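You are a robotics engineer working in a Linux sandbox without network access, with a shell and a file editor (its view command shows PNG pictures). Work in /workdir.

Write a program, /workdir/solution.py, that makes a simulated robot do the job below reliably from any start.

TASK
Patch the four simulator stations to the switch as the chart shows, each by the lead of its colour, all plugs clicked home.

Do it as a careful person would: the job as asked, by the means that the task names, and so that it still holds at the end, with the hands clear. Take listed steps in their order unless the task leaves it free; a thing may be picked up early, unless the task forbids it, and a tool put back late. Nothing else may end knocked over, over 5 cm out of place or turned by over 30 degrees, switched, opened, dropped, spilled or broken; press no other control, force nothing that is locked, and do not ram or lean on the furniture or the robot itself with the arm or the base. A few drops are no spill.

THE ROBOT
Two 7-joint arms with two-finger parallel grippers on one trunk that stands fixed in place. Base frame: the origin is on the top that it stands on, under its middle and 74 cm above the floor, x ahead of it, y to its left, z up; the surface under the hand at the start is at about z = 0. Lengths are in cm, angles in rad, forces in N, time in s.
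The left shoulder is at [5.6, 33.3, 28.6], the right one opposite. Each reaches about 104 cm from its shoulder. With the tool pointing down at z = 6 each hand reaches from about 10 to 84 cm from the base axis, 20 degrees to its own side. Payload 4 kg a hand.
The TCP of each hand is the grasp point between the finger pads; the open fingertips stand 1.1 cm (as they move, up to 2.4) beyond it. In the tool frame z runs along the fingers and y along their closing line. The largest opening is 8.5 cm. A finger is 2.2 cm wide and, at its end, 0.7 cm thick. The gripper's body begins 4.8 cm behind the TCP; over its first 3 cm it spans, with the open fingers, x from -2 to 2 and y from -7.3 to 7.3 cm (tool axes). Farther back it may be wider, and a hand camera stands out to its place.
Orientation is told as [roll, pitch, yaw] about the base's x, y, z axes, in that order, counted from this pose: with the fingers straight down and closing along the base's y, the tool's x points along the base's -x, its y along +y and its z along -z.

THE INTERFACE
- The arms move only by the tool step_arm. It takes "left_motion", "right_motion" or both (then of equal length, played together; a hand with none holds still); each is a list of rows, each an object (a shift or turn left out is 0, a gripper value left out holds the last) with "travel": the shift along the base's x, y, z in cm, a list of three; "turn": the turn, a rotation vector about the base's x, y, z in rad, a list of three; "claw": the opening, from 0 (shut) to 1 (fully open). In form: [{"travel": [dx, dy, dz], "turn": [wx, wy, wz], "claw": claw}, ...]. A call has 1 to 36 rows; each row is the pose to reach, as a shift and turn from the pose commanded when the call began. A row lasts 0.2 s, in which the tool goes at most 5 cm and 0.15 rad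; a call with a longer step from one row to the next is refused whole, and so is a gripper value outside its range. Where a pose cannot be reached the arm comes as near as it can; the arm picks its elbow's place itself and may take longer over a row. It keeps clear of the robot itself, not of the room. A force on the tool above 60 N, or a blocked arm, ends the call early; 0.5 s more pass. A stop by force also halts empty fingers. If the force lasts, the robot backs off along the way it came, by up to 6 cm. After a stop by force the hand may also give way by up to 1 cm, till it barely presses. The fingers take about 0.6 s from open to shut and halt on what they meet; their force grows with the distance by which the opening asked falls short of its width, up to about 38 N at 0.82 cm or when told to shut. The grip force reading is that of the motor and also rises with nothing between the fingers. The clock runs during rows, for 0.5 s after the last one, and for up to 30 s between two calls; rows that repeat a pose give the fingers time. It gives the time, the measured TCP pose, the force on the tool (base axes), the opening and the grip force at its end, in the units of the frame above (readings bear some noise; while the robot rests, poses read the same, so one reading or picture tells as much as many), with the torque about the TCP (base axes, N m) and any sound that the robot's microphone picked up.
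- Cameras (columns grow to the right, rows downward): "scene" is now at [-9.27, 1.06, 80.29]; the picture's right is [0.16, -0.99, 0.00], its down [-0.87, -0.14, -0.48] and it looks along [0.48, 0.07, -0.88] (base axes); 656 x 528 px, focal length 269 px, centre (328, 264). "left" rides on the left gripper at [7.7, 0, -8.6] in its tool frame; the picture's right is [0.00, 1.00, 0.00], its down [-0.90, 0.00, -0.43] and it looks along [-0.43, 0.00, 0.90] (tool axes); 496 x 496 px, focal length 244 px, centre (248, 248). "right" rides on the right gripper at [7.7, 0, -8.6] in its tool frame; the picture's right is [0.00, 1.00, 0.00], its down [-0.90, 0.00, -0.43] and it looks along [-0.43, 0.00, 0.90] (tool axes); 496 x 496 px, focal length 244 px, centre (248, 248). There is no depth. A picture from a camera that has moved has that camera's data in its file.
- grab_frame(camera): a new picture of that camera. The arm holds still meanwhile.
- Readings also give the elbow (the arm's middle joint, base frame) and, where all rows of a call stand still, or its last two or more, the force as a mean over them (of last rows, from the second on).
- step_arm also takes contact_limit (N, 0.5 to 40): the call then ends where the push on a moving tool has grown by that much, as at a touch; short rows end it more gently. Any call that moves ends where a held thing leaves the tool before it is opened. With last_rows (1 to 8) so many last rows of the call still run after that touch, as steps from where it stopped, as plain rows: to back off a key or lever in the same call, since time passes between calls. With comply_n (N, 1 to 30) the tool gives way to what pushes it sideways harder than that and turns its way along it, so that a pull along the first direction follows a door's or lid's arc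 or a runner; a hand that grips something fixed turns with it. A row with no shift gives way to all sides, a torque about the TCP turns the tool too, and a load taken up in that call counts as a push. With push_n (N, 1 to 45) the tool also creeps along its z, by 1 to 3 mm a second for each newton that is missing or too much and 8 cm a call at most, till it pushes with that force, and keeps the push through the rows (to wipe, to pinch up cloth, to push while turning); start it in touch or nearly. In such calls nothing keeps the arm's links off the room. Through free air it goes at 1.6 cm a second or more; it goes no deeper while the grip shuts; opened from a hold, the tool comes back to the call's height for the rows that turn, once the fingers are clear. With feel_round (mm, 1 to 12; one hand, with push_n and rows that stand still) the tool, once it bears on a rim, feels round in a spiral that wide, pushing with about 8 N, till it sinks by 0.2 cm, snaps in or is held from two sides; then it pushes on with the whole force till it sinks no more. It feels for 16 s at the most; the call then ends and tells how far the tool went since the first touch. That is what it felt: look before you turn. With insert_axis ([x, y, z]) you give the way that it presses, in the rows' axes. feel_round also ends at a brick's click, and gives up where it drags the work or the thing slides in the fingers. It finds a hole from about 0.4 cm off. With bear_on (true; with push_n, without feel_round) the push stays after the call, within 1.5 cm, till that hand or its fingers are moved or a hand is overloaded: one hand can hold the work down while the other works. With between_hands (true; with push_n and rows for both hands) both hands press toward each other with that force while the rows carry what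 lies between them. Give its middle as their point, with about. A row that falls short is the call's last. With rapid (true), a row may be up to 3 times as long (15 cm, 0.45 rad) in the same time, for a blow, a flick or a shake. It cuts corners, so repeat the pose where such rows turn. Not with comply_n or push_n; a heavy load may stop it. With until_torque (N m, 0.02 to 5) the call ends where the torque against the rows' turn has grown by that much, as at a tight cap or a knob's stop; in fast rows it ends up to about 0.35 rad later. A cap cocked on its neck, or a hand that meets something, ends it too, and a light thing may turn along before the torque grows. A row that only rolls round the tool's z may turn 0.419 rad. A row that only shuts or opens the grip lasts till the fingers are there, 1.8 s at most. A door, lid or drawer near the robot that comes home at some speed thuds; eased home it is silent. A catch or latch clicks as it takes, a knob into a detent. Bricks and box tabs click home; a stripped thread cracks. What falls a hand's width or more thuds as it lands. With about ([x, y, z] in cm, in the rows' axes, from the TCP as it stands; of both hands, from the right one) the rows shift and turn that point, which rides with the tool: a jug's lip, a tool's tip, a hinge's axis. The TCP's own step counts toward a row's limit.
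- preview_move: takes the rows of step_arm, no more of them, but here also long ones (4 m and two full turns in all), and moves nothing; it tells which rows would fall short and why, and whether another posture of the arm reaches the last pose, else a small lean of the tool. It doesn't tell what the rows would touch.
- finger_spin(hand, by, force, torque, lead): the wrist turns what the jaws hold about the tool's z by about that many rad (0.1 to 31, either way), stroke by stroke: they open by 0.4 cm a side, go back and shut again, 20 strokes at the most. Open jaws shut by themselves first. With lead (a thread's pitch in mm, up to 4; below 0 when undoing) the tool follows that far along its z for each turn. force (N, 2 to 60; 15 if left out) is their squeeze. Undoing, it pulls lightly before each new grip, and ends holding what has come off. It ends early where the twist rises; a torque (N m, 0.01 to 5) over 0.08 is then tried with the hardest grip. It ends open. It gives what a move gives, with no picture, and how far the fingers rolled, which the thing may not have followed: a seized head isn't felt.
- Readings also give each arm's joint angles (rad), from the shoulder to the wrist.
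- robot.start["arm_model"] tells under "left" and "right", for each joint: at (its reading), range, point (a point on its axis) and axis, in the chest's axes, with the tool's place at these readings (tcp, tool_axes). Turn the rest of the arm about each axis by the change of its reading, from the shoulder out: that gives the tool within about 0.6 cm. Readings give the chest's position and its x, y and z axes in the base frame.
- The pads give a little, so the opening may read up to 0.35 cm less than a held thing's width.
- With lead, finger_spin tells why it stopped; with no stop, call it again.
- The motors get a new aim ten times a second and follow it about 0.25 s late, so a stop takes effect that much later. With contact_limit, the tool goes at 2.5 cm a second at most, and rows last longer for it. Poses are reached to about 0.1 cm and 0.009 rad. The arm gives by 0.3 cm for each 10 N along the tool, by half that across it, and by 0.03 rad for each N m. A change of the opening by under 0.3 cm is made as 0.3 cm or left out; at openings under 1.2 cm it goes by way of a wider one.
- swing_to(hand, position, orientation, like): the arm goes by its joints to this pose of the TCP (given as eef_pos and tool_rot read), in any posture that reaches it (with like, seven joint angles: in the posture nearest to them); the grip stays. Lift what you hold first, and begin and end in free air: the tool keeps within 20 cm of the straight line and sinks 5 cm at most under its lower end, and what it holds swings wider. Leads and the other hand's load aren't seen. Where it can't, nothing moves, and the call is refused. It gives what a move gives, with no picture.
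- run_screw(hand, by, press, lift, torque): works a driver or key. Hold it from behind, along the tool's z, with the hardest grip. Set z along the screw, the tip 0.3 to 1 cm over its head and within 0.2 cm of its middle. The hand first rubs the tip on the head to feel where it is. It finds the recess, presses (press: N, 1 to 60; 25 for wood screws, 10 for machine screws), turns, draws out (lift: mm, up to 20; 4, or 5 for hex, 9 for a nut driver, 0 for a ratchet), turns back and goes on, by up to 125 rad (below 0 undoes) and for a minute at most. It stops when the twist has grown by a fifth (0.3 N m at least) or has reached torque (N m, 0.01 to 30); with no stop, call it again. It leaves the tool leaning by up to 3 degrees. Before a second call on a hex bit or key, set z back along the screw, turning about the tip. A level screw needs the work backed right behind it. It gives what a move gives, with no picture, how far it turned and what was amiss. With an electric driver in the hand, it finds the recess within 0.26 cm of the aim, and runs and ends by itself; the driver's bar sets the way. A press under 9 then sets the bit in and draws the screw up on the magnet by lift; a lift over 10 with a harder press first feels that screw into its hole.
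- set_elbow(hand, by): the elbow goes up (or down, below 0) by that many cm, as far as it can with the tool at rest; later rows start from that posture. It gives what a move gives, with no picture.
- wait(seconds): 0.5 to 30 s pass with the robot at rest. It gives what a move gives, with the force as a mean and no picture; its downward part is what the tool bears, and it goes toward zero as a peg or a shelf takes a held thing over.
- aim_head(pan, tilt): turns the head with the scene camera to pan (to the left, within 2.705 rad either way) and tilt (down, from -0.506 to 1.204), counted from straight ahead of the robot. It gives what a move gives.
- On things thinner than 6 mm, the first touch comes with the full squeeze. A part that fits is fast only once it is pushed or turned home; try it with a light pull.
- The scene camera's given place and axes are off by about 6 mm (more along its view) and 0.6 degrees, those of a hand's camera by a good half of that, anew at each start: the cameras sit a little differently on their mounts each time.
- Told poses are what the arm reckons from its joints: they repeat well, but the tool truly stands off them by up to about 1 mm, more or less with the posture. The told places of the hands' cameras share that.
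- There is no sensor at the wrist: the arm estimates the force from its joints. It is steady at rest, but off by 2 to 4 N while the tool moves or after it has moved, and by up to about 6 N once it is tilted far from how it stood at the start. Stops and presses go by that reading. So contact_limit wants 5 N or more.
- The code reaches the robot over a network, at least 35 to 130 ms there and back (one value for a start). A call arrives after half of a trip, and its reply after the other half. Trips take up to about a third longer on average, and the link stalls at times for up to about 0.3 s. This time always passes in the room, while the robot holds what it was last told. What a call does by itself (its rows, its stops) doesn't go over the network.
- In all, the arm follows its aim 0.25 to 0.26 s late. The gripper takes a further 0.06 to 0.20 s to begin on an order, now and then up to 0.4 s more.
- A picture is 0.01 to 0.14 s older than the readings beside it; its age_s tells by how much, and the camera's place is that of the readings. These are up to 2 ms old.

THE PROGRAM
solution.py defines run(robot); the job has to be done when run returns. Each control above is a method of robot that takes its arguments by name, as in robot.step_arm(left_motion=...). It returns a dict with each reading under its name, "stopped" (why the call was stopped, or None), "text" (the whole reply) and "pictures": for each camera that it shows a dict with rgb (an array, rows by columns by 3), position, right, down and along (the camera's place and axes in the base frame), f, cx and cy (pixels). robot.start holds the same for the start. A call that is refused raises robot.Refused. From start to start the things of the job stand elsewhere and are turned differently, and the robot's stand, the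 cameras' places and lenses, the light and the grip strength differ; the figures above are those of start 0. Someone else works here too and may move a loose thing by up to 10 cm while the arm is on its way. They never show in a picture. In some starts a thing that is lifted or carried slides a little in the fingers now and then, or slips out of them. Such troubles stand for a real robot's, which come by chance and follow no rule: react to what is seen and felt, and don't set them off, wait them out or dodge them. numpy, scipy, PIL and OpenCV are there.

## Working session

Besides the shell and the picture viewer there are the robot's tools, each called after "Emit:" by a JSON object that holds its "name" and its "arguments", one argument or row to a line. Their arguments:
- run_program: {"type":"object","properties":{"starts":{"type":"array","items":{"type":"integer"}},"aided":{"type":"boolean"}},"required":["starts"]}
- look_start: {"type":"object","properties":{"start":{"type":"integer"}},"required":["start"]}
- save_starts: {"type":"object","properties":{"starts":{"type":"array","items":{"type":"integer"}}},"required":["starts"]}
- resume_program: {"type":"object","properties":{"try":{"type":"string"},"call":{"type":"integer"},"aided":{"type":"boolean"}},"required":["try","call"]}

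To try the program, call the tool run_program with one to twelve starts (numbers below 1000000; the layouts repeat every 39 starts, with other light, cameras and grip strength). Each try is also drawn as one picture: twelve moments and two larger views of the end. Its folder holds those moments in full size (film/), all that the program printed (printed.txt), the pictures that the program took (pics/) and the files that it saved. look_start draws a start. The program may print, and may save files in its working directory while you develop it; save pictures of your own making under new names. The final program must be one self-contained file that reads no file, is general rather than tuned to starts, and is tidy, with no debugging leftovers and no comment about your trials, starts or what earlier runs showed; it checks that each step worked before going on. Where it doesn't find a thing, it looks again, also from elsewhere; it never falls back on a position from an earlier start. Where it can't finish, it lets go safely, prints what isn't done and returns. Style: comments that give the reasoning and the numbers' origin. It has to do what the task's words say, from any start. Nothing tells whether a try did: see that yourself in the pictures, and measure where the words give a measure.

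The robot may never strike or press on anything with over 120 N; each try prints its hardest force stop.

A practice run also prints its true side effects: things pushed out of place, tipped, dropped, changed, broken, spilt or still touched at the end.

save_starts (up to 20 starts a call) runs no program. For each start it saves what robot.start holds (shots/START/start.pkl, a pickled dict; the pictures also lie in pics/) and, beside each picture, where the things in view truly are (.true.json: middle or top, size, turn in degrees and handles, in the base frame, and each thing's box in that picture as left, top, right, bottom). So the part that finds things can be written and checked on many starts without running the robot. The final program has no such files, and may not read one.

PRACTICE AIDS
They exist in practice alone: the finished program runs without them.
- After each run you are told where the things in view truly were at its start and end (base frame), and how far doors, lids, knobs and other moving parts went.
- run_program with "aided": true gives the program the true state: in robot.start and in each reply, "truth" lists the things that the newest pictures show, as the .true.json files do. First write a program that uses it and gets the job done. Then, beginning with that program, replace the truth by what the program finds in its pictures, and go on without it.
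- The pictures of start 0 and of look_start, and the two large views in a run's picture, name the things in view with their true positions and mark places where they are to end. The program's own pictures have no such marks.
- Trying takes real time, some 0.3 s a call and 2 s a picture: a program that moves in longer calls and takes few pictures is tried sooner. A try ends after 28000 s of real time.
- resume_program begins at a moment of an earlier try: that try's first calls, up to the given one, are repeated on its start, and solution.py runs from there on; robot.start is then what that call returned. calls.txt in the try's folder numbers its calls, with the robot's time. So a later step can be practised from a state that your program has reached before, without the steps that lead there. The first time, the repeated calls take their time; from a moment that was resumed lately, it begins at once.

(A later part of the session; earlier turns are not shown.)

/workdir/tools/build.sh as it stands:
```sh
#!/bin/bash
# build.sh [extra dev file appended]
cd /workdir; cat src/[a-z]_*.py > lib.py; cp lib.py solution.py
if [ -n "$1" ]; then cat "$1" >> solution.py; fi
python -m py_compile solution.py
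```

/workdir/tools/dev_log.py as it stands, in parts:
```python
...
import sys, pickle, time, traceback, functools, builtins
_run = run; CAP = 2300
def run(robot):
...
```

```bash
cd /workdir && cat src/a_head.py src/h_bench.py; cat tools/att.py
```

```text
"""Patch the simulator stations to the switch as the chart shows.

The plugs lie flat and the ports face up.  A plug is therefore held with the
hand leaning back over its cord, so that a quarter turn stands it upright with
the hand leaning toward the robot, clear of the chart.  Where the plug lies so
that no arm can lean that way, it is first lifted from above, laid on a free
spot and gripped anew there.  Lengths are in cm, angles in rad, forces in N.
"""
from collections import Counter, namedtuple
from functools import cached_property
from itertools import combinations, islice, permutations, product

import cv2
import numpy as np
from scipy import ndimage
from scipy.optimize import least_squares
from scipy.spatial.transform import Rotation

X, Y, Z = np.eye(3)
TOOL_DOWN = np.diag([-1.0, 1.0, -1.0])      # tool axes at roll = pitch = yaw = 0

# The plug, measured in close pictures.  Its frame sits in the middle of the
# coloured boot: x toward the nose, y across the fingers, z out of the top face.
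BOOT_HALF = np.array([1.2, 0.70, 0.65])
NOSE_LENGTH = 1.3
RELIEF_LENGTH = 1.1                         # the cone between boot and cord
CORD_RADIUS = 0.18
TETHER = 37.0                               # a 44 cm cord, less the bends at its ends
ARCH_REACH, ARCH_HEIGHT = 10.0, 22.0        # a patched lead's arch sags this far before the ports, and stands this high

# The boxes on the rail, triangulated with the hand cameras.  The rail's frame lies
# on the bench under the switch's last port: x toward the chart, y along the row.
BOX_TOP = 6.24
BOX_FRONT, BOX_BACK = 2.3, 4.9              # from the row of ports
SWITCH_PITCH, STATION_PITCH, SWITCH_TO_STATION = 3.4, 5.6, 7.2
SWITCH_PORTS, STATIONS = 5, 4
PORT_OFFSETS = np.r_[SWITCH_PITCH * np.arange(SWITCH_PORTS)[::-1],
                     -SWITCH_TO_STATION - STATION_PITCH * np.arange(STATIONS)]
RAIL_LEFT, RAIL_RIGHT = PORT_OFFSETS[0] + 2.0, PORT_OFFSETS[-1] - 2.7
CHART_SLOPE, CHART_HEIGHT = 0.586, 26.5     # the chart leans back by 30 degrees
WALL_BEHIND = 28.0                          # the wall begins behind the chart's rear foot

# The finger, from the robot's description.
FINGER_REACH, FINGER_HALF_WIDTH, FULL_OPENING = 2.4, 1.1, 8.5
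GRIP_OPENING = 2.4                          # 5 mm of play on each side of the boot
TIP_GAP = 0.33                              # the fingers pass over a cord without pressing it


class Setback(Exception):
    """A step did not work out; the caller lets go, looks again and retries."""


class Touch(Setback):
    """A guarded move has met something."""


def unit(v):
    return v / np.linalg.norm(v, axis=-1, keepdims=True)


def turn(vector):
    return Rotation.from_rotvec(vector).as_matrix()


def turn_between(a, b):
    """Rotation vector (base axes) that takes the axes of a into those of b."""
    return Rotation.from_matrix(b[..., :3, :3] @ np.swapaxes(a[..., :3, :3], -1, -2)).as_rotvec()


def pose(position, axes):
    """4 x 4 pose(s) from position(s) and 3 x 3 axes."""
    position, axes = np.asarray(position, float), np.asarray(axes, float)
    out = np.zeros(np.broadcast_shapes(position.shape[:-1], axes.shape[:-2]) + (4, 4))
    out[..., :3, :3], out[..., :3, 3], out[..., 3, 3] = axes, position, 1.0
    return out


def shifted(poses, by):
    return pose(poses[..., :3, 3] + by, poses[..., :3, :3])


def placed(frame, points):
    """Points given in a frame, in the base's axes."""
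    return np.asarray(points, float) @ frame[:3, :3].T + frame[:3, 3]


def nudged(frame, change):
    """A pose shifted and turned in its own axes by six numbers."""
    return frame @ pose(change[:3], turn(change[3:]))


def blend(a, b, share):
    """The pose a given share of the way from a to b, straight and turning evenly."""
    position = a[..., :3, 3] + share * (b[..., :3, 3] - a[..., :3, 3])
    return pose(position, turn(share * turn_between(a, b)) @ a[..., :3, :3])


def steps_between(a, b, shift, angle):
    far = np.linalg.norm(b[..., :3, 3] - a[..., :3, 3], axis=-1).max()
    wide = np.linalg.norm(turn_between(a, b), axis=-1).max()
    return max(1, int(np.ceil(max(far / shift, wide / angle))))


def plug_pose(position, nose, top):
    nose, top = np.broadcast_arrays(np.asarray(nose, float), np.asarray(top, float))
    return pose(position, np.stack([nose, np.cross(top, nose), top], -1))


def grip_pose(lean):
    """The tool's pose in the plug's frame; lean is the angle between fingers and plug.

    The fingers' low corner stays TIP_GAP above the face the plug lies on.  Their
    front corner stays 0.35 behind the boot's front, which ends on the box, unless
    that would take them off the boot: such a steep grip only serves for carrying.
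    The camera is on the nose's side; a lean below 0 has it on the cord's side.
    """
    sine, cosine = abs(np.sin(lean)), np.cos(lean)
    along, camera_side = np.array([cosine, 0.0, -sine]), np.sign(lean) * np.array([sine, 0.0, cosine])
    tip = np.array([max(BOOT_HALF[0] - 0.35 - FINGER_HALF_WIDTH * sine, 0.0), 0.0,
                    TIP_GAP - BOOT_HALF[2] + FINGER_HALF_WIDTH * abs(cosine)])
    return pose(tip - FINGER_REACH * along, np.c_[camera_side, np.cross(along, camera_side), along])

# ---------------------------------------------------------------- getting about the bench

class Bench:
    """What is known of the bench, and the moves through free air."""

    def __init__(self, robot):
        self.robot = robot
        self.arms = [Arm(robot, "right"), Arm(robot, "left")]
        self.rail = None
        self.chart = None
        self.filled = {}            # port: colour of the lead that has clicked into it

    def other(self, arm):
        return self.arms[arm is self.arms[0]]

    def room(self, arm, other_joints=None):
        other = self.other(arm)
        chart = chart_face(self.rail, 6.5, 0.0) if self.chart is None else self.chart       # cautious until measured
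        return Room(self.rail if arm.rail is None else arm.rail, chart, self.filled, arm.linkage,
                    other.linkage, other.joints if other_joints is None else other_joints)

    # ---- in and out among the cords

    def level_shifts(self, tool):
        """Ways out from under the leads' arches; rising there, the hand would hook one."""
        front = (placed(tool, HAND_BALLS[:, :3])[:, 0] + HAND_BALLS[:, 3]).max()
        depth = min(front - self.rail[0, 3] + ARCH_REACH, 15)
        if not self.filled or depth < 2 or tool[2, 3] > ARCH_HEIGHT:
            return []
        return [share * depth * (aside - X) for share in (1, 0.7, 0.4) for aside in (0, 0.3 * Z, 0.4 * Y, -0.4 * Y)]

    @staticmethod
    def rising_shifts(tool, height=18.0):
        rise = min(height - tool[2, 3], 10)
        return [rise * way for way in (Z, Z - 0.6 * X, -tool[:3, 2], Z / 2)] if rise > 2 else []

    def free_ways(self, arm, joints, tool, shifts):
        """(pose, posture) at the end of each straight way that is free, or no tighter than its start."""
        if not len(shifts):
            return []
        room, goals = self.room(arm), shifted(tool, np.array(shifts))
        grace = max(0.15 - room.slack(joints[None])[0], 0)
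        postures, slack = room.trace(np.tile(joints, (len(goals), 1)), [goals], grace=grace)
        return list(zip(goals[slack > 0], postures[slack > 0]))

    def back_away(self, arm, shifts):
        """Take the first free one of the ways; where a cord holds the hand back, return and take another."""
        start, tried = arm.tool, []
        for goal, _ in self.free_ways(arm, arm.joints, start, shifts):
            way = unit(goal[:3, 3] - start[:3, 3])
            if all(way @ other < 0.96 for other in tried):
                if not arm.feels_something([goal], TUG_FORCE):
                    return
                arm.feels_something([start], SNAG_FORCE)
                tried.append(way)

    def withdraw(self, arm, upward=False):
        """Into free air: on the level as the hand came in, or upward where its own cord now lies in that way."""
        if upward:
            back = -arm.tool[:3, 2]
            self.back_away(arm, [far * unit(way) for far in (10, 5) for way in (back, back + Z, Z, back - X, Z - X)])
            self.back_away(arm, self.rising_shifts(arm.tool, ARCH_HEIGHT + 4))
        else:
            self.back_away(arm, self.level_shifts(arm.tool))
            self.back_away(arm, self.rising_shifts(arm.tool))

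    def travel(self, arm, posture, goal=None):
        """Go to a posture.  A swing feels nothing, so near the cords the hand goes on by guarded, straight moves."""
        room, way_in = self.room(arm), []
        if goal is not None and room.slack(posture[None], aloft=True)[0] < 0:
            for shifts in (self.level_shifts, self.rising_shifts):
                for outer in self.free_ways(arm, posture, goal, shifts(goal))[:1]:
                    way_in, (goal, posture) = [goal] + way_in, outer
        for variant in range(4):
            way = room.swings(arm.joints, posture, variant)
            if way is not None and arm.swing(way, goal):
                if way_in:
                    arm.move(way_in, contact_limit=SNAG_FORCE)
                return
            if variant % 2:             # the tight place may be where the arm is
                self.back_away(arm, [far * unit(way) for far in (8, 4)
                                     for way in (Z, Z - X, Z + Y, Z - Y, -arm.tool[:3, 2], -X, X, Y, -Y)])
        raise Setback(f"no free way for the {arm.side} arm")

    def park(self, arm):
        """Out of the other arm's way, with the wrist left as it is if that is shorter."""
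        if not arm.parked:
            flipped = PARKED * [1, 1, 1, 1, 1, -1, 1] - [0, 0, 0, 0, np.pi, 0, 0]
            options = np.array([PARKED, flipped, flipped + [0, 0, 0, 0, 5.6, 0, 0]])
            options[:, 6] = np.clip(arm.joints[6], -2.6, 2.6)
            self.travel(arm, options[np.argmin(swing_length(arm.joints, options))])
            arm.parked = True

    # ---- looking

    def is_open(self, points, eye):
        """Could a plug be at these points, and be seen there past the boxes and the mast?"""
        lines = points[:, None] + unit(eye - points)[:, None] * np.arange(0.5, 14, 0.7)[:, None]
        far = points[:, None] + (eye - points)[:, None] * np.linspace(0.1, 1, 10)[:, None]
        off_chart = (points - self.chart[:3, 3]) @ self.chart[:3, 2] > 1.2
        return off_chart & (gap_to_boxes(self.rail, lines).min(1) > 0) & (gap_to_balls(far, Room.MAST).min(1) > 0)

    def view_from(self, arm, goals, costs):
        """A picture from the pose that is best reached high above everything; a list of one, or empty."""
        if not len(goals):
            return []
        seeds = np.array([arm.joints, [0.3, 0.6, -0.3, 1.6, 0.2, 1.3, 2.0], [0.3, 0.6, -0.3, 1.6, 0.2, 1.3, -1.0]])
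        goals, costs = np.repeat(goals, len(seeds), 0), np.repeat(costs, len(seeds))
        q, found = arm.linkage.solve(goals, np.resize(seeds, (len(goals), 7)))
        slack = self.room(arm, PARKED).slack(q, aloft=True)
        costs = costs + swing_length(arm.joints, q) - 0.5 * np.minimum(slack, 3)
        usable = np.flatnonzero(found & (slack > 0.5))
        for best in usable[np.argsort(costs[usable])][:7:3]:
            self.park(self.other(arm))
            try:
                self.travel(arm, q[best], goals[best])
            except Setback as setback:
                print(setback)
            else:
                return [arm.picture()]
        return []

    def view_of(self, arm, target, distance, headings, tilt=(0.0, 0.0), apart_from=()):
        """A view of a target, 11 cm or more from some others; the hand may lean by 20 degrees more to get there."""
        leans = [(0, 0), (0.35, 0), (-0.35, 0), (0, 0.35), (0, -0.35)]
        goals = np.array([viewing_pose(target, distance, heading, np.add(tilt, lean))
                          for heading in headings for lean in leans])
        good = np.ones(len(goals), bool)
        for view in apart_from:
            good &= np.linalg.norm(eye_of(goals) - view.camera[:3, 3], axis=1) > 11
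        return self.view_from(arm, goals[good], np.tile([0, 1, 1, 1, 1], len(headings))[good])

    def look_at(self, arm, target):
        """Two views of a place, some 15 cm apart; fewer where the arm can't get there."""
        views, headings = [], (0, 0.4, -0.4, 0.8, -0.8)
        for tilt in sorted([(0.24, 0.08), (-0.24, -0.12)], key=lambda tilt: tilt[0] * (arm.tool[1, 3] - target[1])):
            views += (self.view_of(arm, target, 30, headings, tilt, views)
                      or self.view_of(arm, target, 37, headings, tilt, views))
        return views

    def look_across(self, arm, place, across):
        """A view of a place from 30 degrees or more toward either end of a direction; a list of one, or empty."""
        tilts = [far * np.array([np.cos(angle), np.sin(angle)]) for far in (0.4, 0.65) for angle in np.arange(8) * np.pi / 4]
        goals = np.array([viewing_pose(place, far, heading, tilt)
                          for far in (23, 29) for heading in (0, 0.8, -0.8) for tilt in tilts])
        sights = eye_of(goals) - place
        slants = np.abs(unit(sights) @ across)
        good = (slants > 0.5) & self.is_open(np.tile(place, (len(goals), 1)), place + sights)
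        return self.view_from(arm, goals[good], (0.15 * np.linalg.norm(sights, axis=1) - 4 * slants)[good])

    def find_rail(self):
        """The rail's rough place, from the head; if it isn't seen, from other angles."""
        self.rail = glimpse_rail(View(self.robot.start["pictures"]["scene"]))
        for pan in (0.2, 0.7, -0.4):
            if self.rail is None:
                self.robot.aim_head(pan=pan, tilt=1.0)
                self.rail = glimpse_rail(View(self.robot.grab_frame(camera="scene")["pictures"]["scene"]))
        if self.rail is None:
            raise Setback("the switch was not found")

    def survey(self, arm):
        """Measure the rail with this arm's camera, and that camera's mount with it; gives the views."""
        stations, middle, switch = placed(self.rail, [(0, y, BOX_TOP) for y in (-13, -5, 5)])
        sights = [(middle, 25, (0, 0.2, -0.2)), (stations, 21, (0.75, 0.6)), (switch, 21, (-0.75, -0.6))]
        for distance in (0, 3, 7):
            views = []
            for target, far, headings in sights:
                views += (self.view_of(arm, target, far + distance, headings)
                          or self.view_of(arm, middle, far + distance + 4, headings))
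            rail = align_rail(views[0], self.rail) if len(views) > 1 else None
            found = rail is not None and calibrate(views, rail)
            if found:
                arm.mount, arm.rail = found
                self.rail = arm.rail
                return views
        raise Setback(f"the {arm.side} camera could not measure the ports")

    def study_chart(self, arm, views):
        """Where the chart stands, and {colour: its two ports}; more views are added until it is legible."""
        for y, height, far in ((-12, 15, 27), (-2, 15, 27), (-20, 13, 25), (6, 13, 25), (-8, 16, 34), (-8, 10, 24)):
            target = placed(self.rail, [9 + CHART_SLOPE * height, y, height])
            views = views + self.view_of(arm, target, far, (0, 0.2, -0.2), (0, -0.4))
            chart = locate_chart(views, arm.rail) if len(views) > 4 else None
            patches = chart is not None and read_chart(chart_rows(views, chart), port_labels(views, arm.rail))
            if patches:
                self.chart = chart
                return patches
        raise Setback("the chart could not be read")
# att.py RUN [max lines]: one line per attempt
import sys,re,numpy as np
def nums(s): return [float(x) for x in re.findall(r'-?\d+\.?\d*',s)]
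SHORT={'not where':'MOVED','met something':'MET','reach a port':'CLASS','squarely':'ASKEW','follow the route':'PREVIEW','did not click':'NOCLICK','no free way':'NOWAY','refused':'REFUSED','missed':'MISSED','neither':'NEITHER','no loose':'NOTFOUND','slipped':'SLIP','fell short':'short','as was asked':'touch','passed':'FORCE','blocked':'BLOCKED','left the tool':'LEFT'}
def lines(run):
    out=[];cur=None;plugs=[];T=[]
    for l in open(f'/workdir/runs/{run}/log.txt'):
        m=re.match(r' *(\d+)\.\d #(\d+) v(\d+) +(.*)',l)
        if not m: continue
        t,n,v,b=m.groups()
        if b.startswith('way_to_spot') and 'none' not in b[:20] and out and ' h' in out[-1]: out[-1]+=' |'
        if b.startswith('REFUSAL') and out: out[-1]+=' ref'
        if b.startswith('press_down NOSNAP'): out[-1]+=' NOSNAP'
        if b.startswith('inspect'): out.append(f'{t:>4} v{v} '+b[:60])
        if b.startswith('step_arm') and "'contact_limit': 11" in b and 'stopped' in b and out: out[-1]+=' tug'
        if b.startswith('survey'): row=nums(b)[:2]
        if b.startswith('look_for'):
            c=b.split()[1]; plugs=[nums(x) for x in re.findall(r"'([^']*)'",b)]; T=[nums(x) for x in re.findall(r'\(array\(\[[^)]*\)[^)]*\)',b)]
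            out.append(f'{t:>4} v{v} {c[:3]}'); first=True
        elif b.startswith('way_to') and 'none' not in b[:20]:
            m=re.search(r'(left|right) plug\[([^]]*)\] port (\w+) lean (\S+) roll (\S+) cost (\S+) (.*)way',b); xy=nums(m[2]); p=min(plugs,key=lambda p:np.hypot(p[0]-xy[0],p[1]-xy[1]))
            tr=min(T,key=lambda t:np.hypot(t[0]-p[0],t[1]-p[1])) if T else None
            tt='T?' if tr is None or np.hypot(tr[0]-p[0],tr[1]-p[1])>1.5 else f'T{90-tr[4]:.0f}'
            g=nums(m[7]); goal=f'p{m[3]}'+{(-1,0):'F',(1,0):'B',(0,1):'L',(0,-1):'R'}[int(g[0]),int(g[1])] if m[3]!='None' else f'spot({g[0]-row[0]:.0f},{g[1]:.0f})'
            out[-1]+=f' ({p[0]-row[0]:.0f},{p[1]:.0f}{",z%.1f"%p[2] if p[2]>1.1 else ""}) h{np.degrees(np.arctan2(p[4],p[3])):.0f} p{np.degrees(np.arcsin(np.clip(p[5],-1,1))):.0f} r{p[6]:.0f} {tt} {m[1][0]}{m[4]}{"/"+m[5] if abs(float(m[5]))>.1 else ""} {goal}'
        elif not out: continue
        elif b.startswith('grip w'): out[-1]+=' w'+b.split()[2]
        elif b.startswith('onward_route'):
            g=nums(b); s=f'p{int(g[0])}'+{(-1,0):'F',(1,0):'B',(0,1):'L',(0,-1):'R'}[int(g[1]),int(g[2])]
            if s not in out[-1]: out[-1]+=' >'+s
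        elif 'SEAT est' in b and (abs(nums(b)[2]-.55)>.3 or np.hypot(*nums(b)[:2])>.35): out[-1]+=' est(%.1f,%.1f,%.1f)'%tuple(nums(b))
        elif 'DONE' in b: out[-1]+=' OK'
        elif 'lay_down laid' in b: out[-1]+=' laid'
        elif b.startswith('SETBACK'):
            w=b.split()[2]; k=next((v for a,v in SHORT.items() if a in b),b[:40]); k=k if k.isupper() else f'{w}-{k}'
            if w in('look_for','look_across'): k='look-'+k
            if k=='MOVED': k+=' '+b.split()[-1]
            out[-1]+=' '+k
        elif 'come out' in b: out.append('     OUT '+b.split()[2])
        if re.search(r'heard: [^\']*pop',b) and 'press_boot' not in b: out[-1]+=f' POP#{n}'
        last=b
    return [re.sub(r'( look-\w+)\1+',r'\1+',o) for o in out if len(o)>14 or 'OUT' in o],row
if __name__=='__main__':
    import glob,os
    for r in [os.path.basename(d) for a in sys.argv[1].split(',') for d in sorted(glob.glob(f'/workdir/runs/{a}'+('_*' if '_' not in a else '')))]:
        o,row=lines(r); print('==',r,row); print('\n'.join(o[int(sys.argv[3]) if len(sys.argv)>3 else 0:int(sys.argv[2]) if len(sys.argv)>2 else 999]))
```

```bash
cd /workdir && sed -i "s/SHORT={'not where'/SHORT={'missed its port':'OFFPORT','not where'/" tools/att.py && tools/build.sh tools/dev_log.py && sed -i 's/CAP = 2300/CAP = 380/' solution.py && cat src/b_plan.py src/c_route.py
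```

```text
# ---------------------------------------------------------------- arms and room

def _mirrored(balls):
    return [(x, side * y, z, r) for x, y, z, r in balls for side in (1, -1)]


# Balls (x, y, z, radius; tool frame) that cover the hand at GRIP_OPENING,
# measured in side views.  The first FINGER_BALLS may come close to things.
HAND_BALLS = np.array(
    _mirrored([(0.7, 1.6, 1.95, 0.45), (-0.7, 1.6, 1.95, 0.45), (0, 1.55, 0.4, 0.95)])
    + _mirrored([(0, 3.3, -2.7, 0.9), (0, 4.3, -4.7, 0.9), (0, 5.3, -6.8, 1.2), (0, 1.8, -4.5, 2.1),
                 (6.3, 2.6, -15.6, 2.2)])
    + [(0, 0, -8, 3.2), (0, 0, -12, 4.1), (0, 0, -17, 4.0), (0, 0, -22, 4.0), (0, 0, -26.5, 4.5),
       (8.2, 0, -10, 2.0), (-3.8, 0, -10, 2.0)])
FINGER_BALLS = 6
LINK_RADII = np.array([5.2, 4.6, 4.6, 4.8, 6.5, 5.2, 5.2, 5.2])    # wrist to upper arm
BALL_RADII = np.r_[HAND_BALLS[:, 3], LINK_RADII]
HAND_AND_WRIST = len(HAND_BALLS) + 1
# Fingers may touch; the hand's pose is known well, the links' only to 0.6 cm.
BALL_MARGINS = np.r_[[-0.25] * FINGER_BALLS, [0.2] * (len(HAND_BALLS) - FINGER_BALLS), [1.0] * len(LINK_RADII)]
COARSE_BALLS = np.r_[4, 5, 10, 11, 14:len(BALL_RADII)]
JOINT_MARGIN = 0.1              # nearer to a joint's end the arm leaves its predicted way


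class Linkage:
    """Kinematics of one arm, for many postures at once."""

    def __init__(self, model, chest):
        self.rest = np.array(model["at"])
        self.low, self.high = np.array(model["range"]).T
        self.points = np.array(model["point"]) + chest
        self.axes = unit(np.array(model["axis"]))
        self.tool = pose(np.array(model["tcp"]) + chest,
                         Rotation.from_matrix(np.array(model["tool_axes"]).T).as_matrix())
        self.skews = np.cross(np.eye(3), self.axes[:, None])
        self.seeds = np.random.default_rng(0).uniform([-2.2, 0.1, -2, 0.6, -3, -2, -3], [2.2, 1.5, 2, 2.4, 3, 2, 3], (70, 7))
        self.column = np.array([[*self.points[0, :2], z, r] for z, r in
                                ((3, 5.0), (9, 5.0), (15, 5.0), (21, 5.2), (self.points[1, 2], 6.8))])

    def forward(self, q):
        """Tool poses, joint points and joint axes."""
        axes, shift = np.tile(np.eye(3), (len(q), 1, 1)), np.zeros((len(q), 3))
        points, directions = [], []
        for i, skew in enumerate(self.skews):
            point = axes @ self.points[i] + shift
            points.append(point)
            directions.append(axes @ self.axes[i])
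            angle = (q[:, i] - self.rest[i])[:, None, None]
            axes = axes @ (np.eye(3) + np.sin(angle) * skew + (1 - np.cos(angle)) * (skew @ skew))
            shift = point - axes @ self.points[i]
        return pose(shift, axes) @ self.tool, np.stack(points, 1), np.stack(directions, 1)

    def step(self, q, goal, damping=1e-5):
        """The least joint motion toward the goal, which is how the arm follows rows."""
        tool, points, axes = self.forward(q)
        error = np.c_[(goal[..., :3, 3] - tool[:, :3, 3]) / 50, turn_between(tool, goal)]
        jac = np.concatenate([np.cross(axes, tool[:, None, :3, 3] - points) / 50, axes], 2)
        gram = np.swapaxes(jac, 1, 2) @ jac + damping * np.eye(6)
        return (jac @ np.linalg.solve(gram, error[..., None]))[..., 0], np.linalg.norm(error, axis=1)

    def solve(self, goals, seeds):
        """Postures for the goals, searched from the seeds, and which of them were found."""
        q = seeds.copy()
        for _ in range(30):
            change, error = self.step(q, goals, 2e-3)
            q += change / np.maximum(1, np.abs(change).max(1, keepdims=True) / 0.5)
            q[:, ::2] = (q[:, ::2] + np.pi) % (2 * np.pi) - np.pi
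            q[:, 1::2] = np.clip(q[:, 1::2], self.low[1::2], self.high[1::2])
        return q, (error < 2e-3) & (q[:, 1] > -0.3)     # the mirrored shoulder adds only long swings

    def joint_slack(self, q):
        return np.minimum(q - self.low, self.high - q).min(1) - JOINT_MARGIN

    def balls(self, q):
        """Middles of the balls that cover the moving part of the arm (see BALL_RADII)."""
        tool, points, _ = self.forward(q)
        hand = HAND_BALLS[:, :3] @ np.swapaxes(tool[:, :3, :3], 1, 2) + tool[:, None, :3, 3]
        shoulder, elbow, wrist = points[:, 1], points[:, 3], points[:, 5]
        links = [wrist + s * (elbow - wrist) for s in (0, 0.25, 0.5, 0.75, 1)]
        links += [elbow + s * (shoulder - elbow) for s in (0.2, 0.4, 0.6)]
        return np.concatenate([hand, np.stack(links, 1)], 1)


def gap_to_balls(points, balls):
    squares = ((points ** 2).sum(-1)[..., None] - 2 * points @ balls[:, :3].T
               + (balls[:, :3] ** 2).sum(-1))
    return (np.sqrt(np.maximum(squares, 0)) - balls[:, 3]).min(-1)


def _gap_to_box(points, low, high):
    excess = np.maximum(np.array(low) - points, points - np.array(high))
    return np.linalg.norm(np.maximum(excess, 0), axis=-1) + np.minimum(excess.max(-1), 0)


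def gap_to_boxes(rail, points):
    local = (points - rail[:3, 3]) @ rail[:3, :3]
    return _gap_to_box(local, (-BOX_FRONT, RAIL_RIGHT, -9), (BOX_BACK, RAIL_LEFT, BOX_TOP))


class Room:
    """What an arm has to keep clear of: bench, boxes, chart, wall, mast and the other arm."""

    # Foot, bracket and pole of the head's mast, from hand camera pictures.
    MAST = np.array([(0, 0, 2, 5.2), (2.8, 0, 8, 3.2)]
                    + [(-1.5 - 0.15 * h, 0, 10 + h, 3.2) for h in range(0, 70, 5)])

    def __init__(self, rail, chart, filled_ports, linkage, other_linkage, other_joints):
        self.rail, self.chart, self.linkage, self.filled = rail, chart, linkage, list(filled_ports)
        other = np.c_[other_linkage.balls(other_joints[None])[0], BALL_RADII + 1.0][COARSE_BALLS]
        self.robot = np.vstack([self.MAST, other_linkage.column, other])
        self.plugs = np.array([(0, PORT_OFFSETS[i], BOX_TOP + h, r) for i in filled_ports
                               for h, r in ((0.8, 0.7), (1.7, 0.7), (2.8, 0.45))])

    def gaps(self, points, aloft=False):
        """Distance to the nearest thing; aloft, loose and plugged cords count as well."""
        local = (points - self.rail[:3, 3]) @ self.rail[:3, :3]
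        y, z = local[..., 1], local[..., 2]
        chart = np.maximum((points - self.chart[:3, 3]) @ self.chart[:3, 2], z - CHART_HEIGHT - 1.5)
        # Other people's things, up to 13 cm tall, begin a hand's length beside the rail.
        clutter = np.maximum((z + y - RAIL_RIGHT + 13) * 0.7, z - 13)
        wall = self.rail[0, 3] + WALL_BEHIND - points[..., 0]
        gaps = [z - 6 * aloft, chart - 2 * aloft, wall, clutter, gap_to_boxes(self.rail, points) - 3 * aloft,
                gap_to_balls(points, self.robot) - 1.5 * aloft]
        if len(self.plugs):
            gaps.append(gap_to_balls(local, self.plugs))
            if aloft:
                gaps.append(_gap_to_box(local, (-8, RAIL_RIGHT, 0), (20, RAIL_LEFT, ARCH_HEIGHT)))
        return np.min(gaps, 0)

    def hand_fits(self, tools):
        points = HAND_BALLS[:, :3] @ np.swapaxes(tools[..., :3, :3], -1, -2) + tools[..., None, :3, 3]
        return (self.gaps(points) > (BALL_RADII + BALL_MARGINS)[:len(HAND_BALLS)]).all(-1)

    def is_awkward(self, port, seat):
        """A hand that leans over filled ports, or back among the arches, tends to hook a cord."""
        back, left = seat[:3, 2] @ self.rail[:3, :2]
        return any(back > 0.5 or left * (PORT_OFFSETS[other] - PORT_OFFSETS[port]) > 1 for other in self.filled)

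    def wrist_fits(self, points):
        return self.gaps(points) > LINK_RADII[0] + 1

    def slack(self, q, aloft=False):
        """Spare room of postures in cm, below 0 if too tight; 0.1 rad of a joint counts as 1 cm."""
        points = self.linkage.balls(q)
        gaps = self.gaps(points, aloft) - BALL_RADII - BALL_MARGINS
        own = gap_to_balls(points[:, :HAND_AND_WRIST], self.linkage.column) - BALL_RADII[:HAND_AND_WRIST] - 1
        # The hand works close to things by design: where it fits, its room doesn't rank postures.
        hand = gaps[:, :len(HAND_BALLS)].min(1)
        in_front = points[:, :HAND_AND_WRIST, 0].min(1) + 15            # what is behind the robot hasn't been seen
        return np.min([np.where(hand < 0, hand, np.inf), gaps[:, len(HAND_BALLS):].min(1), own.min(1), in_front,
                       10 * self.linkage.joint_slack(q)], 0)

    def trace(self, q, waypoints, least=np.inf, grace=0.0):
        """Follow straight ways through the waypoints; gives the end postures and the least slack (plus grace)."""
        q = q.copy()
        least = least + np.zeros(len(q))
        last = self.linkage.forward(q)[0]
        for waypoint in waypoints:
            waypoint = np.broadcast_to(waypoint, last.shape)
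            alive = np.flatnonzero(least > 0)
            count = steps_between(last[alive], waypoint[alive], 3.5, 0.2) if len(alive) else 0
            for k in range(1, count + 1):
                goal = blend(last[alive], waypoint[alive], k / count)
                change, _ = self.linkage.step(q[alive], goal)
                touch_up, _ = self.linkage.step(q[alive] + change, goal)
                q[alive] += change + touch_up
                # A joint that has to race means a way too near to a singular posture.
                calm = 10 * (0.6 - np.abs(change).max(1) - 3 * np.abs(touch_up).max(1))
                least[alive] = np.min([least[alive], self.slack(q[alive]) + grace, calm], 0)
                alive = alive[least[alive] > 0]
                if not len(alive):
                    break
            last = waypoint
        return q, least

    def postures(self, goal, near):
        """The distinct postures that reach a pose with room to spare."""
        q, found = self.linkage.solve(goal, np.vstack([near, self.linkage.seeds]))
        kept = []
        for posture in q[found & (self.slack(q) > 0)]:
            if all(np.abs(posture - other).max() > 0.25 for other in kept):
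                kept.append(posture)
        return np.array(kept).reshape(-1, 7)

    def swing_is_clear(self, a, b):
        """For pairs of postures: is the straight way of the joints free, or no tighter than its ends?"""
        a, b = np.broadcast_arrays(np.atleast_2d(a), np.atleast_2d(b))
        count = int(np.abs(b - a).max() / 0.1) + 2
        way = (a[:, None] + np.linspace(0, 1, count)[:, None] * (b - a)[:, None]).reshape(-1, 7)
        clear = True
        for aloft in (False, True):
            slack = self.slack(way, aloft).reshape(len(a), count)
            clear &= (slack >= np.minimum(slack[:, [0, -1]].min(1, keepdims=True), 0) - 0.05).all(1)
        return clear

    def swings(self, a, b, variant=0):
        """Postures to swing through from a to b, or None; each variant above 0 gives another detour."""
        if not variant and self.swing_is_clear(a, b)[0]:
            return [b]
        rng = np.random.default_rng(variant)
        vias = a + rng.uniform(0, 1, (900, 7)) * (b - a) + rng.normal(size=(900, 7)) * rng.uniform(0.1, 1, (900, 1))
        vias = vias[self.slack(vias, aloft=True) > 0.5 + variant]
        tips = self.linkage.forward(np.vstack([a, b, vias]))[0][:, :3, 3]
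        detours = np.linalg.norm(tips[2:, None] - tips[:2], axis=2).sum(1)
        vias = vias[np.argsort(swing_length(a, vias) + swing_length(vias, b) + 0.03 * detours)]
        firsts, lasts = [], []
        for batch in _batches(vias):
            first, last = self.swing_is_clear(a, batch), self.swing_is_clear(batch, b)
            if (first & last).any():
                return [batch[first & last][0], b]
            firsts += list(batch[first])
            lasts += list(batch[last])
        pairs = sorted(product(firsts[:40], lasts[:40]), key=lambda pair: swing_length(*pair))
        for batch in _batches(np.array(pairs[:400])):
            clear = self.swing_is_clear(batch[:, 0], batch[:, 1])
            if clear.any():
                return [*batch[clear][0], b]
        return None


def _batches(items, size=25):
    return (items[i:i + size] for i in range(0, len(items), size))


def swing_length(a, b):
    """The slowest joint sets a swing's time; the shoulder's joints count more, as they sweep more room."""
    change = np.abs(b - a)
    return change.max(-1) + 0.3 * change[..., :4].sum(-1)

# ---------------------------------------------------------------- routes of a plug

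SEATED_HEIGHT = BOX_TOP + BOOT_HALF[0]                  # of the boot's middle
CARRY_HEIGHT = SEATED_HEIGHT + NOSE_LENGTH + 0.35       # the nose just clears the boxes
DRAW_BACK = 4.5                                         # takes the fingers off a seated plug and its cord
# Leans of the fingers from the plug's axis (see grip_pose), the best first.  A flatter hand meets
# the bench when it takes the plug; a steeper one meets it, or the boxes, when it plugs in.
PLUGGING_LEANS = np.radians([54, 46, 62, 38, -54, 70, -62, 30, -48, 24])
CARRYING_LEANS = np.radians([80, 62, 100, -80, 48, 118, 34])

AWKWARD_COST = 12.0             # costs count roughly in rad of joint travel; a plain route has 3 to 8

# A route: the posture over the plug, the plug's frame and the lean of the grip, the frame's pose at
# the goal, the kind of way there (see carry), and for a port its number, the level run before it
# and whether the hand leans awkwardly there.
Route = namedtuple("Route", "cost posture frame lean goal way port run_in awkward", defaults=(None, None, False))


def _heading_and_tilt(tools):
    axes = tools[..., :3, :3] @ TOOL_DOWN
    quaternion = Rotation.from_matrix(axes).as_quat()
    heading = 2 * np.arctan2(quaternion[..., 2:3], quaternion[..., 3:])
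    return heading, Rotation.from_matrix(turn(-heading * Z) @ axes).as_rotvec()


def swivel_between(a, b, near=0.0):
    """The hand's turn about the vertical from a to b; of the possible ones, that nearest to the one given."""
    change = (_heading_and_tilt(b)[0] - _heading_and_tilt(a)[0])[..., 0]
    return near + (change - near + np.pi) % (2 * np.pi) - np.pi


def carry(a, b, way):
    """Tool poses from a to b on a straight line.

    The way is two numbers: about how far the hand swivels, and how much its tilting
    comes before (above 0) or after its swivelling, which steers round a straight wrist.
    """
    (heading, tilt), (_, end_tilt) = _heading_and_tilt(a), _heading_and_tilt(b)
    swivel, haste = swivel_between(a, b, way[..., 0])[..., None], way[..., 1:]
    return [pose(a[..., :3, 3] + share * (b[..., :3, 3] - a[..., :3, 3]),
                 turn((heading + (share - early) * swivel) * Z) @ turn(tilt + (share + early) * (end_tilt - tilt)) @ TOOL_DOWN)
            for share in (0.2, 0.4, 0.6, 0.8, 1.0) for early in [haste * share * (1 - share)]]


def grip_frames(plug):
    """The plug's frame for each way that the hand could come at it, the best first."""
    frames = []
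    for quarter in range(4):
        axes = plug[:3, :3] @ turn(quarter * np.pi / 2 * X)
        roll = np.arctan2(axes[2, 1], axes[2, 2])
        if abs(axes[2, 0]) > 0.9:                       # standing: any face will do
            frames.append((0.0, pose(plug[:3, 3], axes)))
            continue
        # Closing fingers mostly turn the plug flat between them, so the hand need not match its roll:
        # it follows as far as it stays clear of the bench, or rolls to keep its knuckles off a box.
        for hand_roll in (np.clip(roll, -0.3, 0.3), -0.13, 0.13, -0.26, 0.26, -0.42, 0.42):
            if abs(hand_roll - roll) < 0.8:
                frames.append((0.5 * abs(hand_roll) + abs(hand_roll - roll),
                               pose(plug[:3, 3], axes @ turn((hand_roll - roll) * X))))
    return [frame for _, frame in sorted(frames, key=lambda item: item[0])]


def off_bench(tool):
    """The same pose, raised if a corner of the open fingers would meet the bench."""
    corners = np.array([(x, y, FINGER_REACH) for x in (-FINGER_HALF_WIDTH, FINGER_HALF_WIDTH) for y in (-1.6, 1.6)])
    lowest = (corners @ tool[2, :3]).min() + tool[2, 3]
    return shifted(tool, max(0.0, 0.12 - lowest) * Z)


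def grasp_pose(frame, lean):
    return off_bench(frame @ grip_pose(lean))


def followed(frame, plug):
    """A grip's frame moved onto a newer sighting of its plug, keeping the hand's roll."""
    return pose(plug[:3, 3], turn(np.cross(frame[:3, 0], plug[:3, 0])) @ frame[:3, :3])


def raised(tools, plugs):
    """The same poses with the plug at carrying height."""
    return shifted(tools, np.maximum(CARRY_HEIGHT - plugs[..., 2:3, 3], 4.0) * Z)


def is_wide_grip(frame, plug):
    """Do fingers that close along the frame's y take the plug across its wide side?"""
    return abs(frame[:3, 1] @ plug[:3, 1]) > np.sqrt(0.5)


def seat_poses(rail, port, wide_grip):
    """Poses of the gripped plug's frame in a port; the port's wide side lies along the row."""
    tops = [-X, X] if wide_grip else [-Y, Y]
    return [rail @ plug_pose([0, PORT_OFFSETS[port], SEATED_HEIGHT], -Z, top) for top in tops]


def leans_forward(seat):
    """Does the hand lean toward the robot when it has the plug's frame at this pose?"""
    return seat[0, 2] < -0.5


def docking_way(seated_tool, run_in):
    """In front of the port, over it, in it, and drawn back.

    The plug comes in level from the front, under the arches of other leads;
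    its nose sweeps away a cord that lies on the port.
    """
    over = shifted(seated_tool, (CARRY_HEIGHT - SEATED_HEIGHT) * Z)
    return shifted(over, -run_in * X), over, seated_tool, shifted(seated_tool, -DRAW_BACK * seated_tool[:3, 2])


class Chains:
    """Many trial motions at once: each has a posture, the pose it stands at, its slack, cost and choices."""

    def __init__(self, **columns):
        self.__dict__.update(columns)

    @classmethod
    def starting(cls, postures, tool, costs):
        count = len(postures)
        return cls(q=postures, first=postures, number=np.arange(count), cost=costs + np.zeros(count),
                   tool=np.tile(tool, (count, 1, 1)), slack=np.full(count, np.inf))

    def __len__(self):
        return len(self.q)

    def where(self, index, **more):
        return Chains(**{**{name: column[index] for name, column in vars(self).items()}, **more})

    def follow(self, room, waypoints):
        """The chains that get through the waypoints."""
        q, slack = room.trace(self.q, waypoints, self.slack)
        alive = slack > 0
        return self.where(alive, q=q[alive], slack=slack[alive],
                          tool=np.broadcast_to(waypoints[-1], self.tool.shape)[alive])

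    def carried(self, room, waypoints):
        """The chains that get to the first waypoint by some way, and through the rest; the best first."""
        index, ways = [], []
        for i, short in enumerate(swivel_between(self.tool, waypoints[0])):
            swivels = [short, short - np.copysign(2 * np.pi, short)][:1 + (abs(short) > 1.4)]
            ways += product(swivels, (0.0, 0.7, -0.7))
            index += [i] * (len(ways) - len(index))
        ways = np.array(ways)
        going = self.where(index, way=ways, cost=self.cost[index] + np.abs(ways) @ [0.8, 0.5])
        going = going.follow(room, carry(going.tool, waypoints[0], ways) + list(waypoints[1:]))
        # The true grip differs by some mm from the planned one, which a tight way may not bear.
        going.cost = going.cost + np.interp(going.slack, (0.0, 0.8, 2.0), (6.0, 1.8, 0.0))
        return going.where(np.argsort(going.cost))


class RoutePlanner:
    """Finds a grip and postures in which one arm can take a plug all the way to its goal."""

    def __init__(self, room, joints):
        self.room, self.joints = room, joints

    def may_reach(self, tools):
        """A quick test: the wrist, 31 cm behind the TCP, between elbow folded and elbow stretched."""
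        wrist = tools[..., :3, 3] - 31 * tools[..., :3, 2]
        far = np.linalg.norm(wrist - self.room.linkage.points[1], axis=-1)
        return (far > 25) & (far < 72.5) & self.room.hand_fits(tools) & self.room.wrist_fits(wrist)

    def lift(self, plug, lean):
        """The grip's frame and the chains that have lifted the plug with this lean; or None."""
        frames = grip_frames(plug)
        grasps = np.array([grasp_pose(frame, lean) for frame in frames]).reshape(-1, 4, 4)
        for i in np.flatnonzero((grasps[:, 2, 2] < -0.35) & self.may_reach(grasps))[:2]:
            above = raised(grasps[i], frames[i])
            q = self.room.postures(above, self.joints)
            askew = np.sort(np.abs(frames[i][:3, 1] @ plug[:3, 1:3]))[0]
            chains = Chains.starting(q, above, 0.6 * swing_length(self.joints, q) + 12 * askew)
            chains = chains.follow(self.room, [grasps[i], above])
            if len(chains):
                return frames[i], chains
        return None

    def dock(self, chains, frame, lean, port, wide_grip):
        """{a chain's number: its best Route into the port}."""
        routes = {}
        options = [(AWKWARD_COST * awkward + 2.0 * (run_in < 2), seat, run_in, awkward)
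                   for seat in seat_poses(self.room.rail, port, wide_grip) for run_in in (4.0, 1.0)
                   for awkward in [self.room.is_awkward(port, seat)]]
        for extra, seat, run_in, awkward in sorted(options, key=lambda option: option[0]):
            waypoints = np.array(docking_way(seat @ grip_pose(lean), run_in))
            hopeful = chains.where([number not in routes or routes[number].cost > cost + extra + 1.5
                                    for number, cost in zip(chains.number, chains.cost)])
            if len(hopeful) and self.may_reach(waypoints).all():
                done = hopeful.carried(self.room, waypoints)
                way_out = -X if leans_forward(seat) else unit(Z - waypoints[-1][:3, 2])
                cramped = self.room.trace(done.q, [shifted(waypoints[-1], 8 * way_out)])[1] <= 0 if len(done) else 0
                for cost, number, first, way in zip(done.cost + extra + 2.5 * cramped, done.number, done.first, done.way):
                    if number not in routes or cost < routes[number].cost:
                        routes[number] = Route(cost, first, frame, lean, seat, way, port, run_in, awkward)
        return routes

    def to_port(self, plug, lean, ports, doubt):
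        """The best Route with this lean into one of the ports ({port: its cost}); or None.

        The plug may lie on its other face than it seems to; a posture that
        has no way for that case costs the doubt more.
        """
        frame, chains = self.lift(plug, lean) or (None, None)
        routes = []
        for port, cost in ports.items() if chains else ():
            wide_grip = is_wide_grip(frame, plug)
            likely = self.dock(chains, frame, lean, port, wide_grip)
            other = self.dock(chains, frame, lean, port, not wide_grip) if doubt else {}
            routes += [route._replace(cost=route.cost + cost + doubt * (number not in other or other[number].awkward))
                       for number, route in likely.items()]
            routes += [route._replace(cost=route.cost + cost + 3 * doubt) for route in other.values()]
        return min(routes, key=lambda route: route.cost, default=None)

    def onward(self, tool, frame, lean, port, wide_grip):
        """The Route into the port for a plug that is in the fingers; or None."""
        chains = Chains.starting(self.joints[None], tool, 0.0).follow(self.room, [raised(tool, frame)])
        return self.dock(chains, frame, lean, port, wide_grip).get(0) if len(chains) else None

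    def to_spot(self, frame, chains, lean, spot):
        """The Route by which one of the chains lays the plug on a spot of the bench; or None."""
        goal = grasp_pose(spot, lean)
        done = chains.carried(self.room, [raised(goal, spot), goal]) if self.may_reach(goal) else ()
        return Route(done.cost[0], done.first[0], frame, lean, spot, done.way[0]) if len(done) else None

    def pull(self, hold, lean, y):
        """(posture, way): down over a cord, with it to the bench before the boxes, and toward the robot to some y; or None."""
        frame, chains = self.lift(hold, lean) or (None, None)
        depth = self.room.rail[0, 3] - hold[0, 3]
        for far in (26, 21, 16) if chains else ():
            grasp, out = grasp_pose(frame, lean), min(depth - 9, 0) * X
            low = [off_bench(shifted(grasp, shift - grasp[2, 3] * Z)) for shift in (out, [depth - far, y - hold[1, 3], 0])]
            way = [raised(grasp, frame), grasp, shifted(grasp, out), *low]
            done = chains.follow(self.room, way) if far > depth + 6 else ()
            if len(done):
                return done.first[done.cost.argmin()], way
        return None
```

Emit:
{"name": "run_program", "arguments": {
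  "starts": [19],
  "aided": true
}}

```text
start 19: the program ran to its end; ended at 389 s after 174 calls; force stops 0; side effects: net lead red a is still touched; picture: runs/034_start19/film.png
truly, at the start (base frame, cm): red patch lead middle [35.1, 29.4, 0.3]; red network plug middle [30.0, 16.8, 0.7], turned 167.0 degrees; red network plug middle [34.1, 15.7, 0.7], turned 167.0 degrees; yellow patch lead middle [28.8, -15.1, 0.4]; yellow network plug middle [30.2, -0.5, 0.7], turned -8.0 degrees; yellow network plug middle [33.9, -3.7, 0.7], turned -6.0 degrees; green patch lead middle [29.5, 24.8, 0.4]; green network plug middle [20.6, 15.1, 0.7], turned 150.0 degrees; green network plug middle [23.5, 12.0, 0.7], turned 146.0 degrees; purple patch lead middle [29.1, -16.1, 0.5]; purple network plug middle [21.2, -4.4, 0.7], turned 25.0 degrees; purple network plug middle [25.3, -3.4, 0.7], turned 31.0 degrees; patch chart middle [60.1, 10.7, 13.3], turned -87.0 degrees
truly, at the end (base frame, cm): red patch lead middle [40.7, 18.4, 6.2]; red network plug middle [41.6, 3.8, 7.2], turned 90.0 degrees; red network plug middle [41.7, 17.9, 6.8], turned 91.0 degrees; yellow patch lead middle [28.8, -15.1, 0.4]; yellow network plug middle [30.2, -0.5, 0.7], turned -8.0 degrees; yellow network plug middle [33.9, -3.7, 0.7], turned -6.0 degrees; green patch lead middle [31.1, 18.6, 0.4]; green network plug middle [17.9, 13.7, 0.7], turned 123.0 degrees; green network plug middle [20.6, 10.4, 0.7], turned 115.0 degrees; purple patch lead middle [29.1, -16.1, 0.5]; purple network plug middle [21.2, -4.4, 0.7], turned 25.0 degrees; purple network plug middle [25.3, -3.4, 0.7], turned 31.0 degrees; patch chart middle [60.1, 10.7, 13.3], turned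 -87.0 degrees; lens brush middle [29.9, -57.0, 4.8], turned -90.0 degrees; air duster can middle [23.3, -57.0, 5.0], turned -90.0 degrees; small spray bottle middle [36.6, -57.0, 5.0], turned -90.0 degrees
 389.0 #175 v48 END filled [2] setbacks 2
```

```bash
cd /workdir && python tools/att.py 034 && tools/build.sh tools/dev_log.py && cp -r src old/src_035
```

```text
== 034_start19 [41.61, 11.11]
  72 v15 red (-8,16) h-103 p-0 r0 T0 r70 p2F MET
 116 v20 red (-8,16) h-102 p-0 r0 T0 r70 p2F | (-8,16) h-102 p-0 r0 T0 r80 spot(-12,10) w1.41 laid
 170 v25 red (-11,11) h-112 p-0 r0 T0 r62 p2F w1.41 OK
 236 v33 red (-15,15) h-125 p-2 r44 T0 l30/0.41 p5F
 266 v36 red (-15,15) h-125 p-0 r41 T0 l30/0.41 p5F w1.44 est(0.4,0.8,1.0) OFFPORT
 344 v44 red (-15,16,z1.4) h-157 p-14 r40 T15 l38/0.39 p5F w1.41
```

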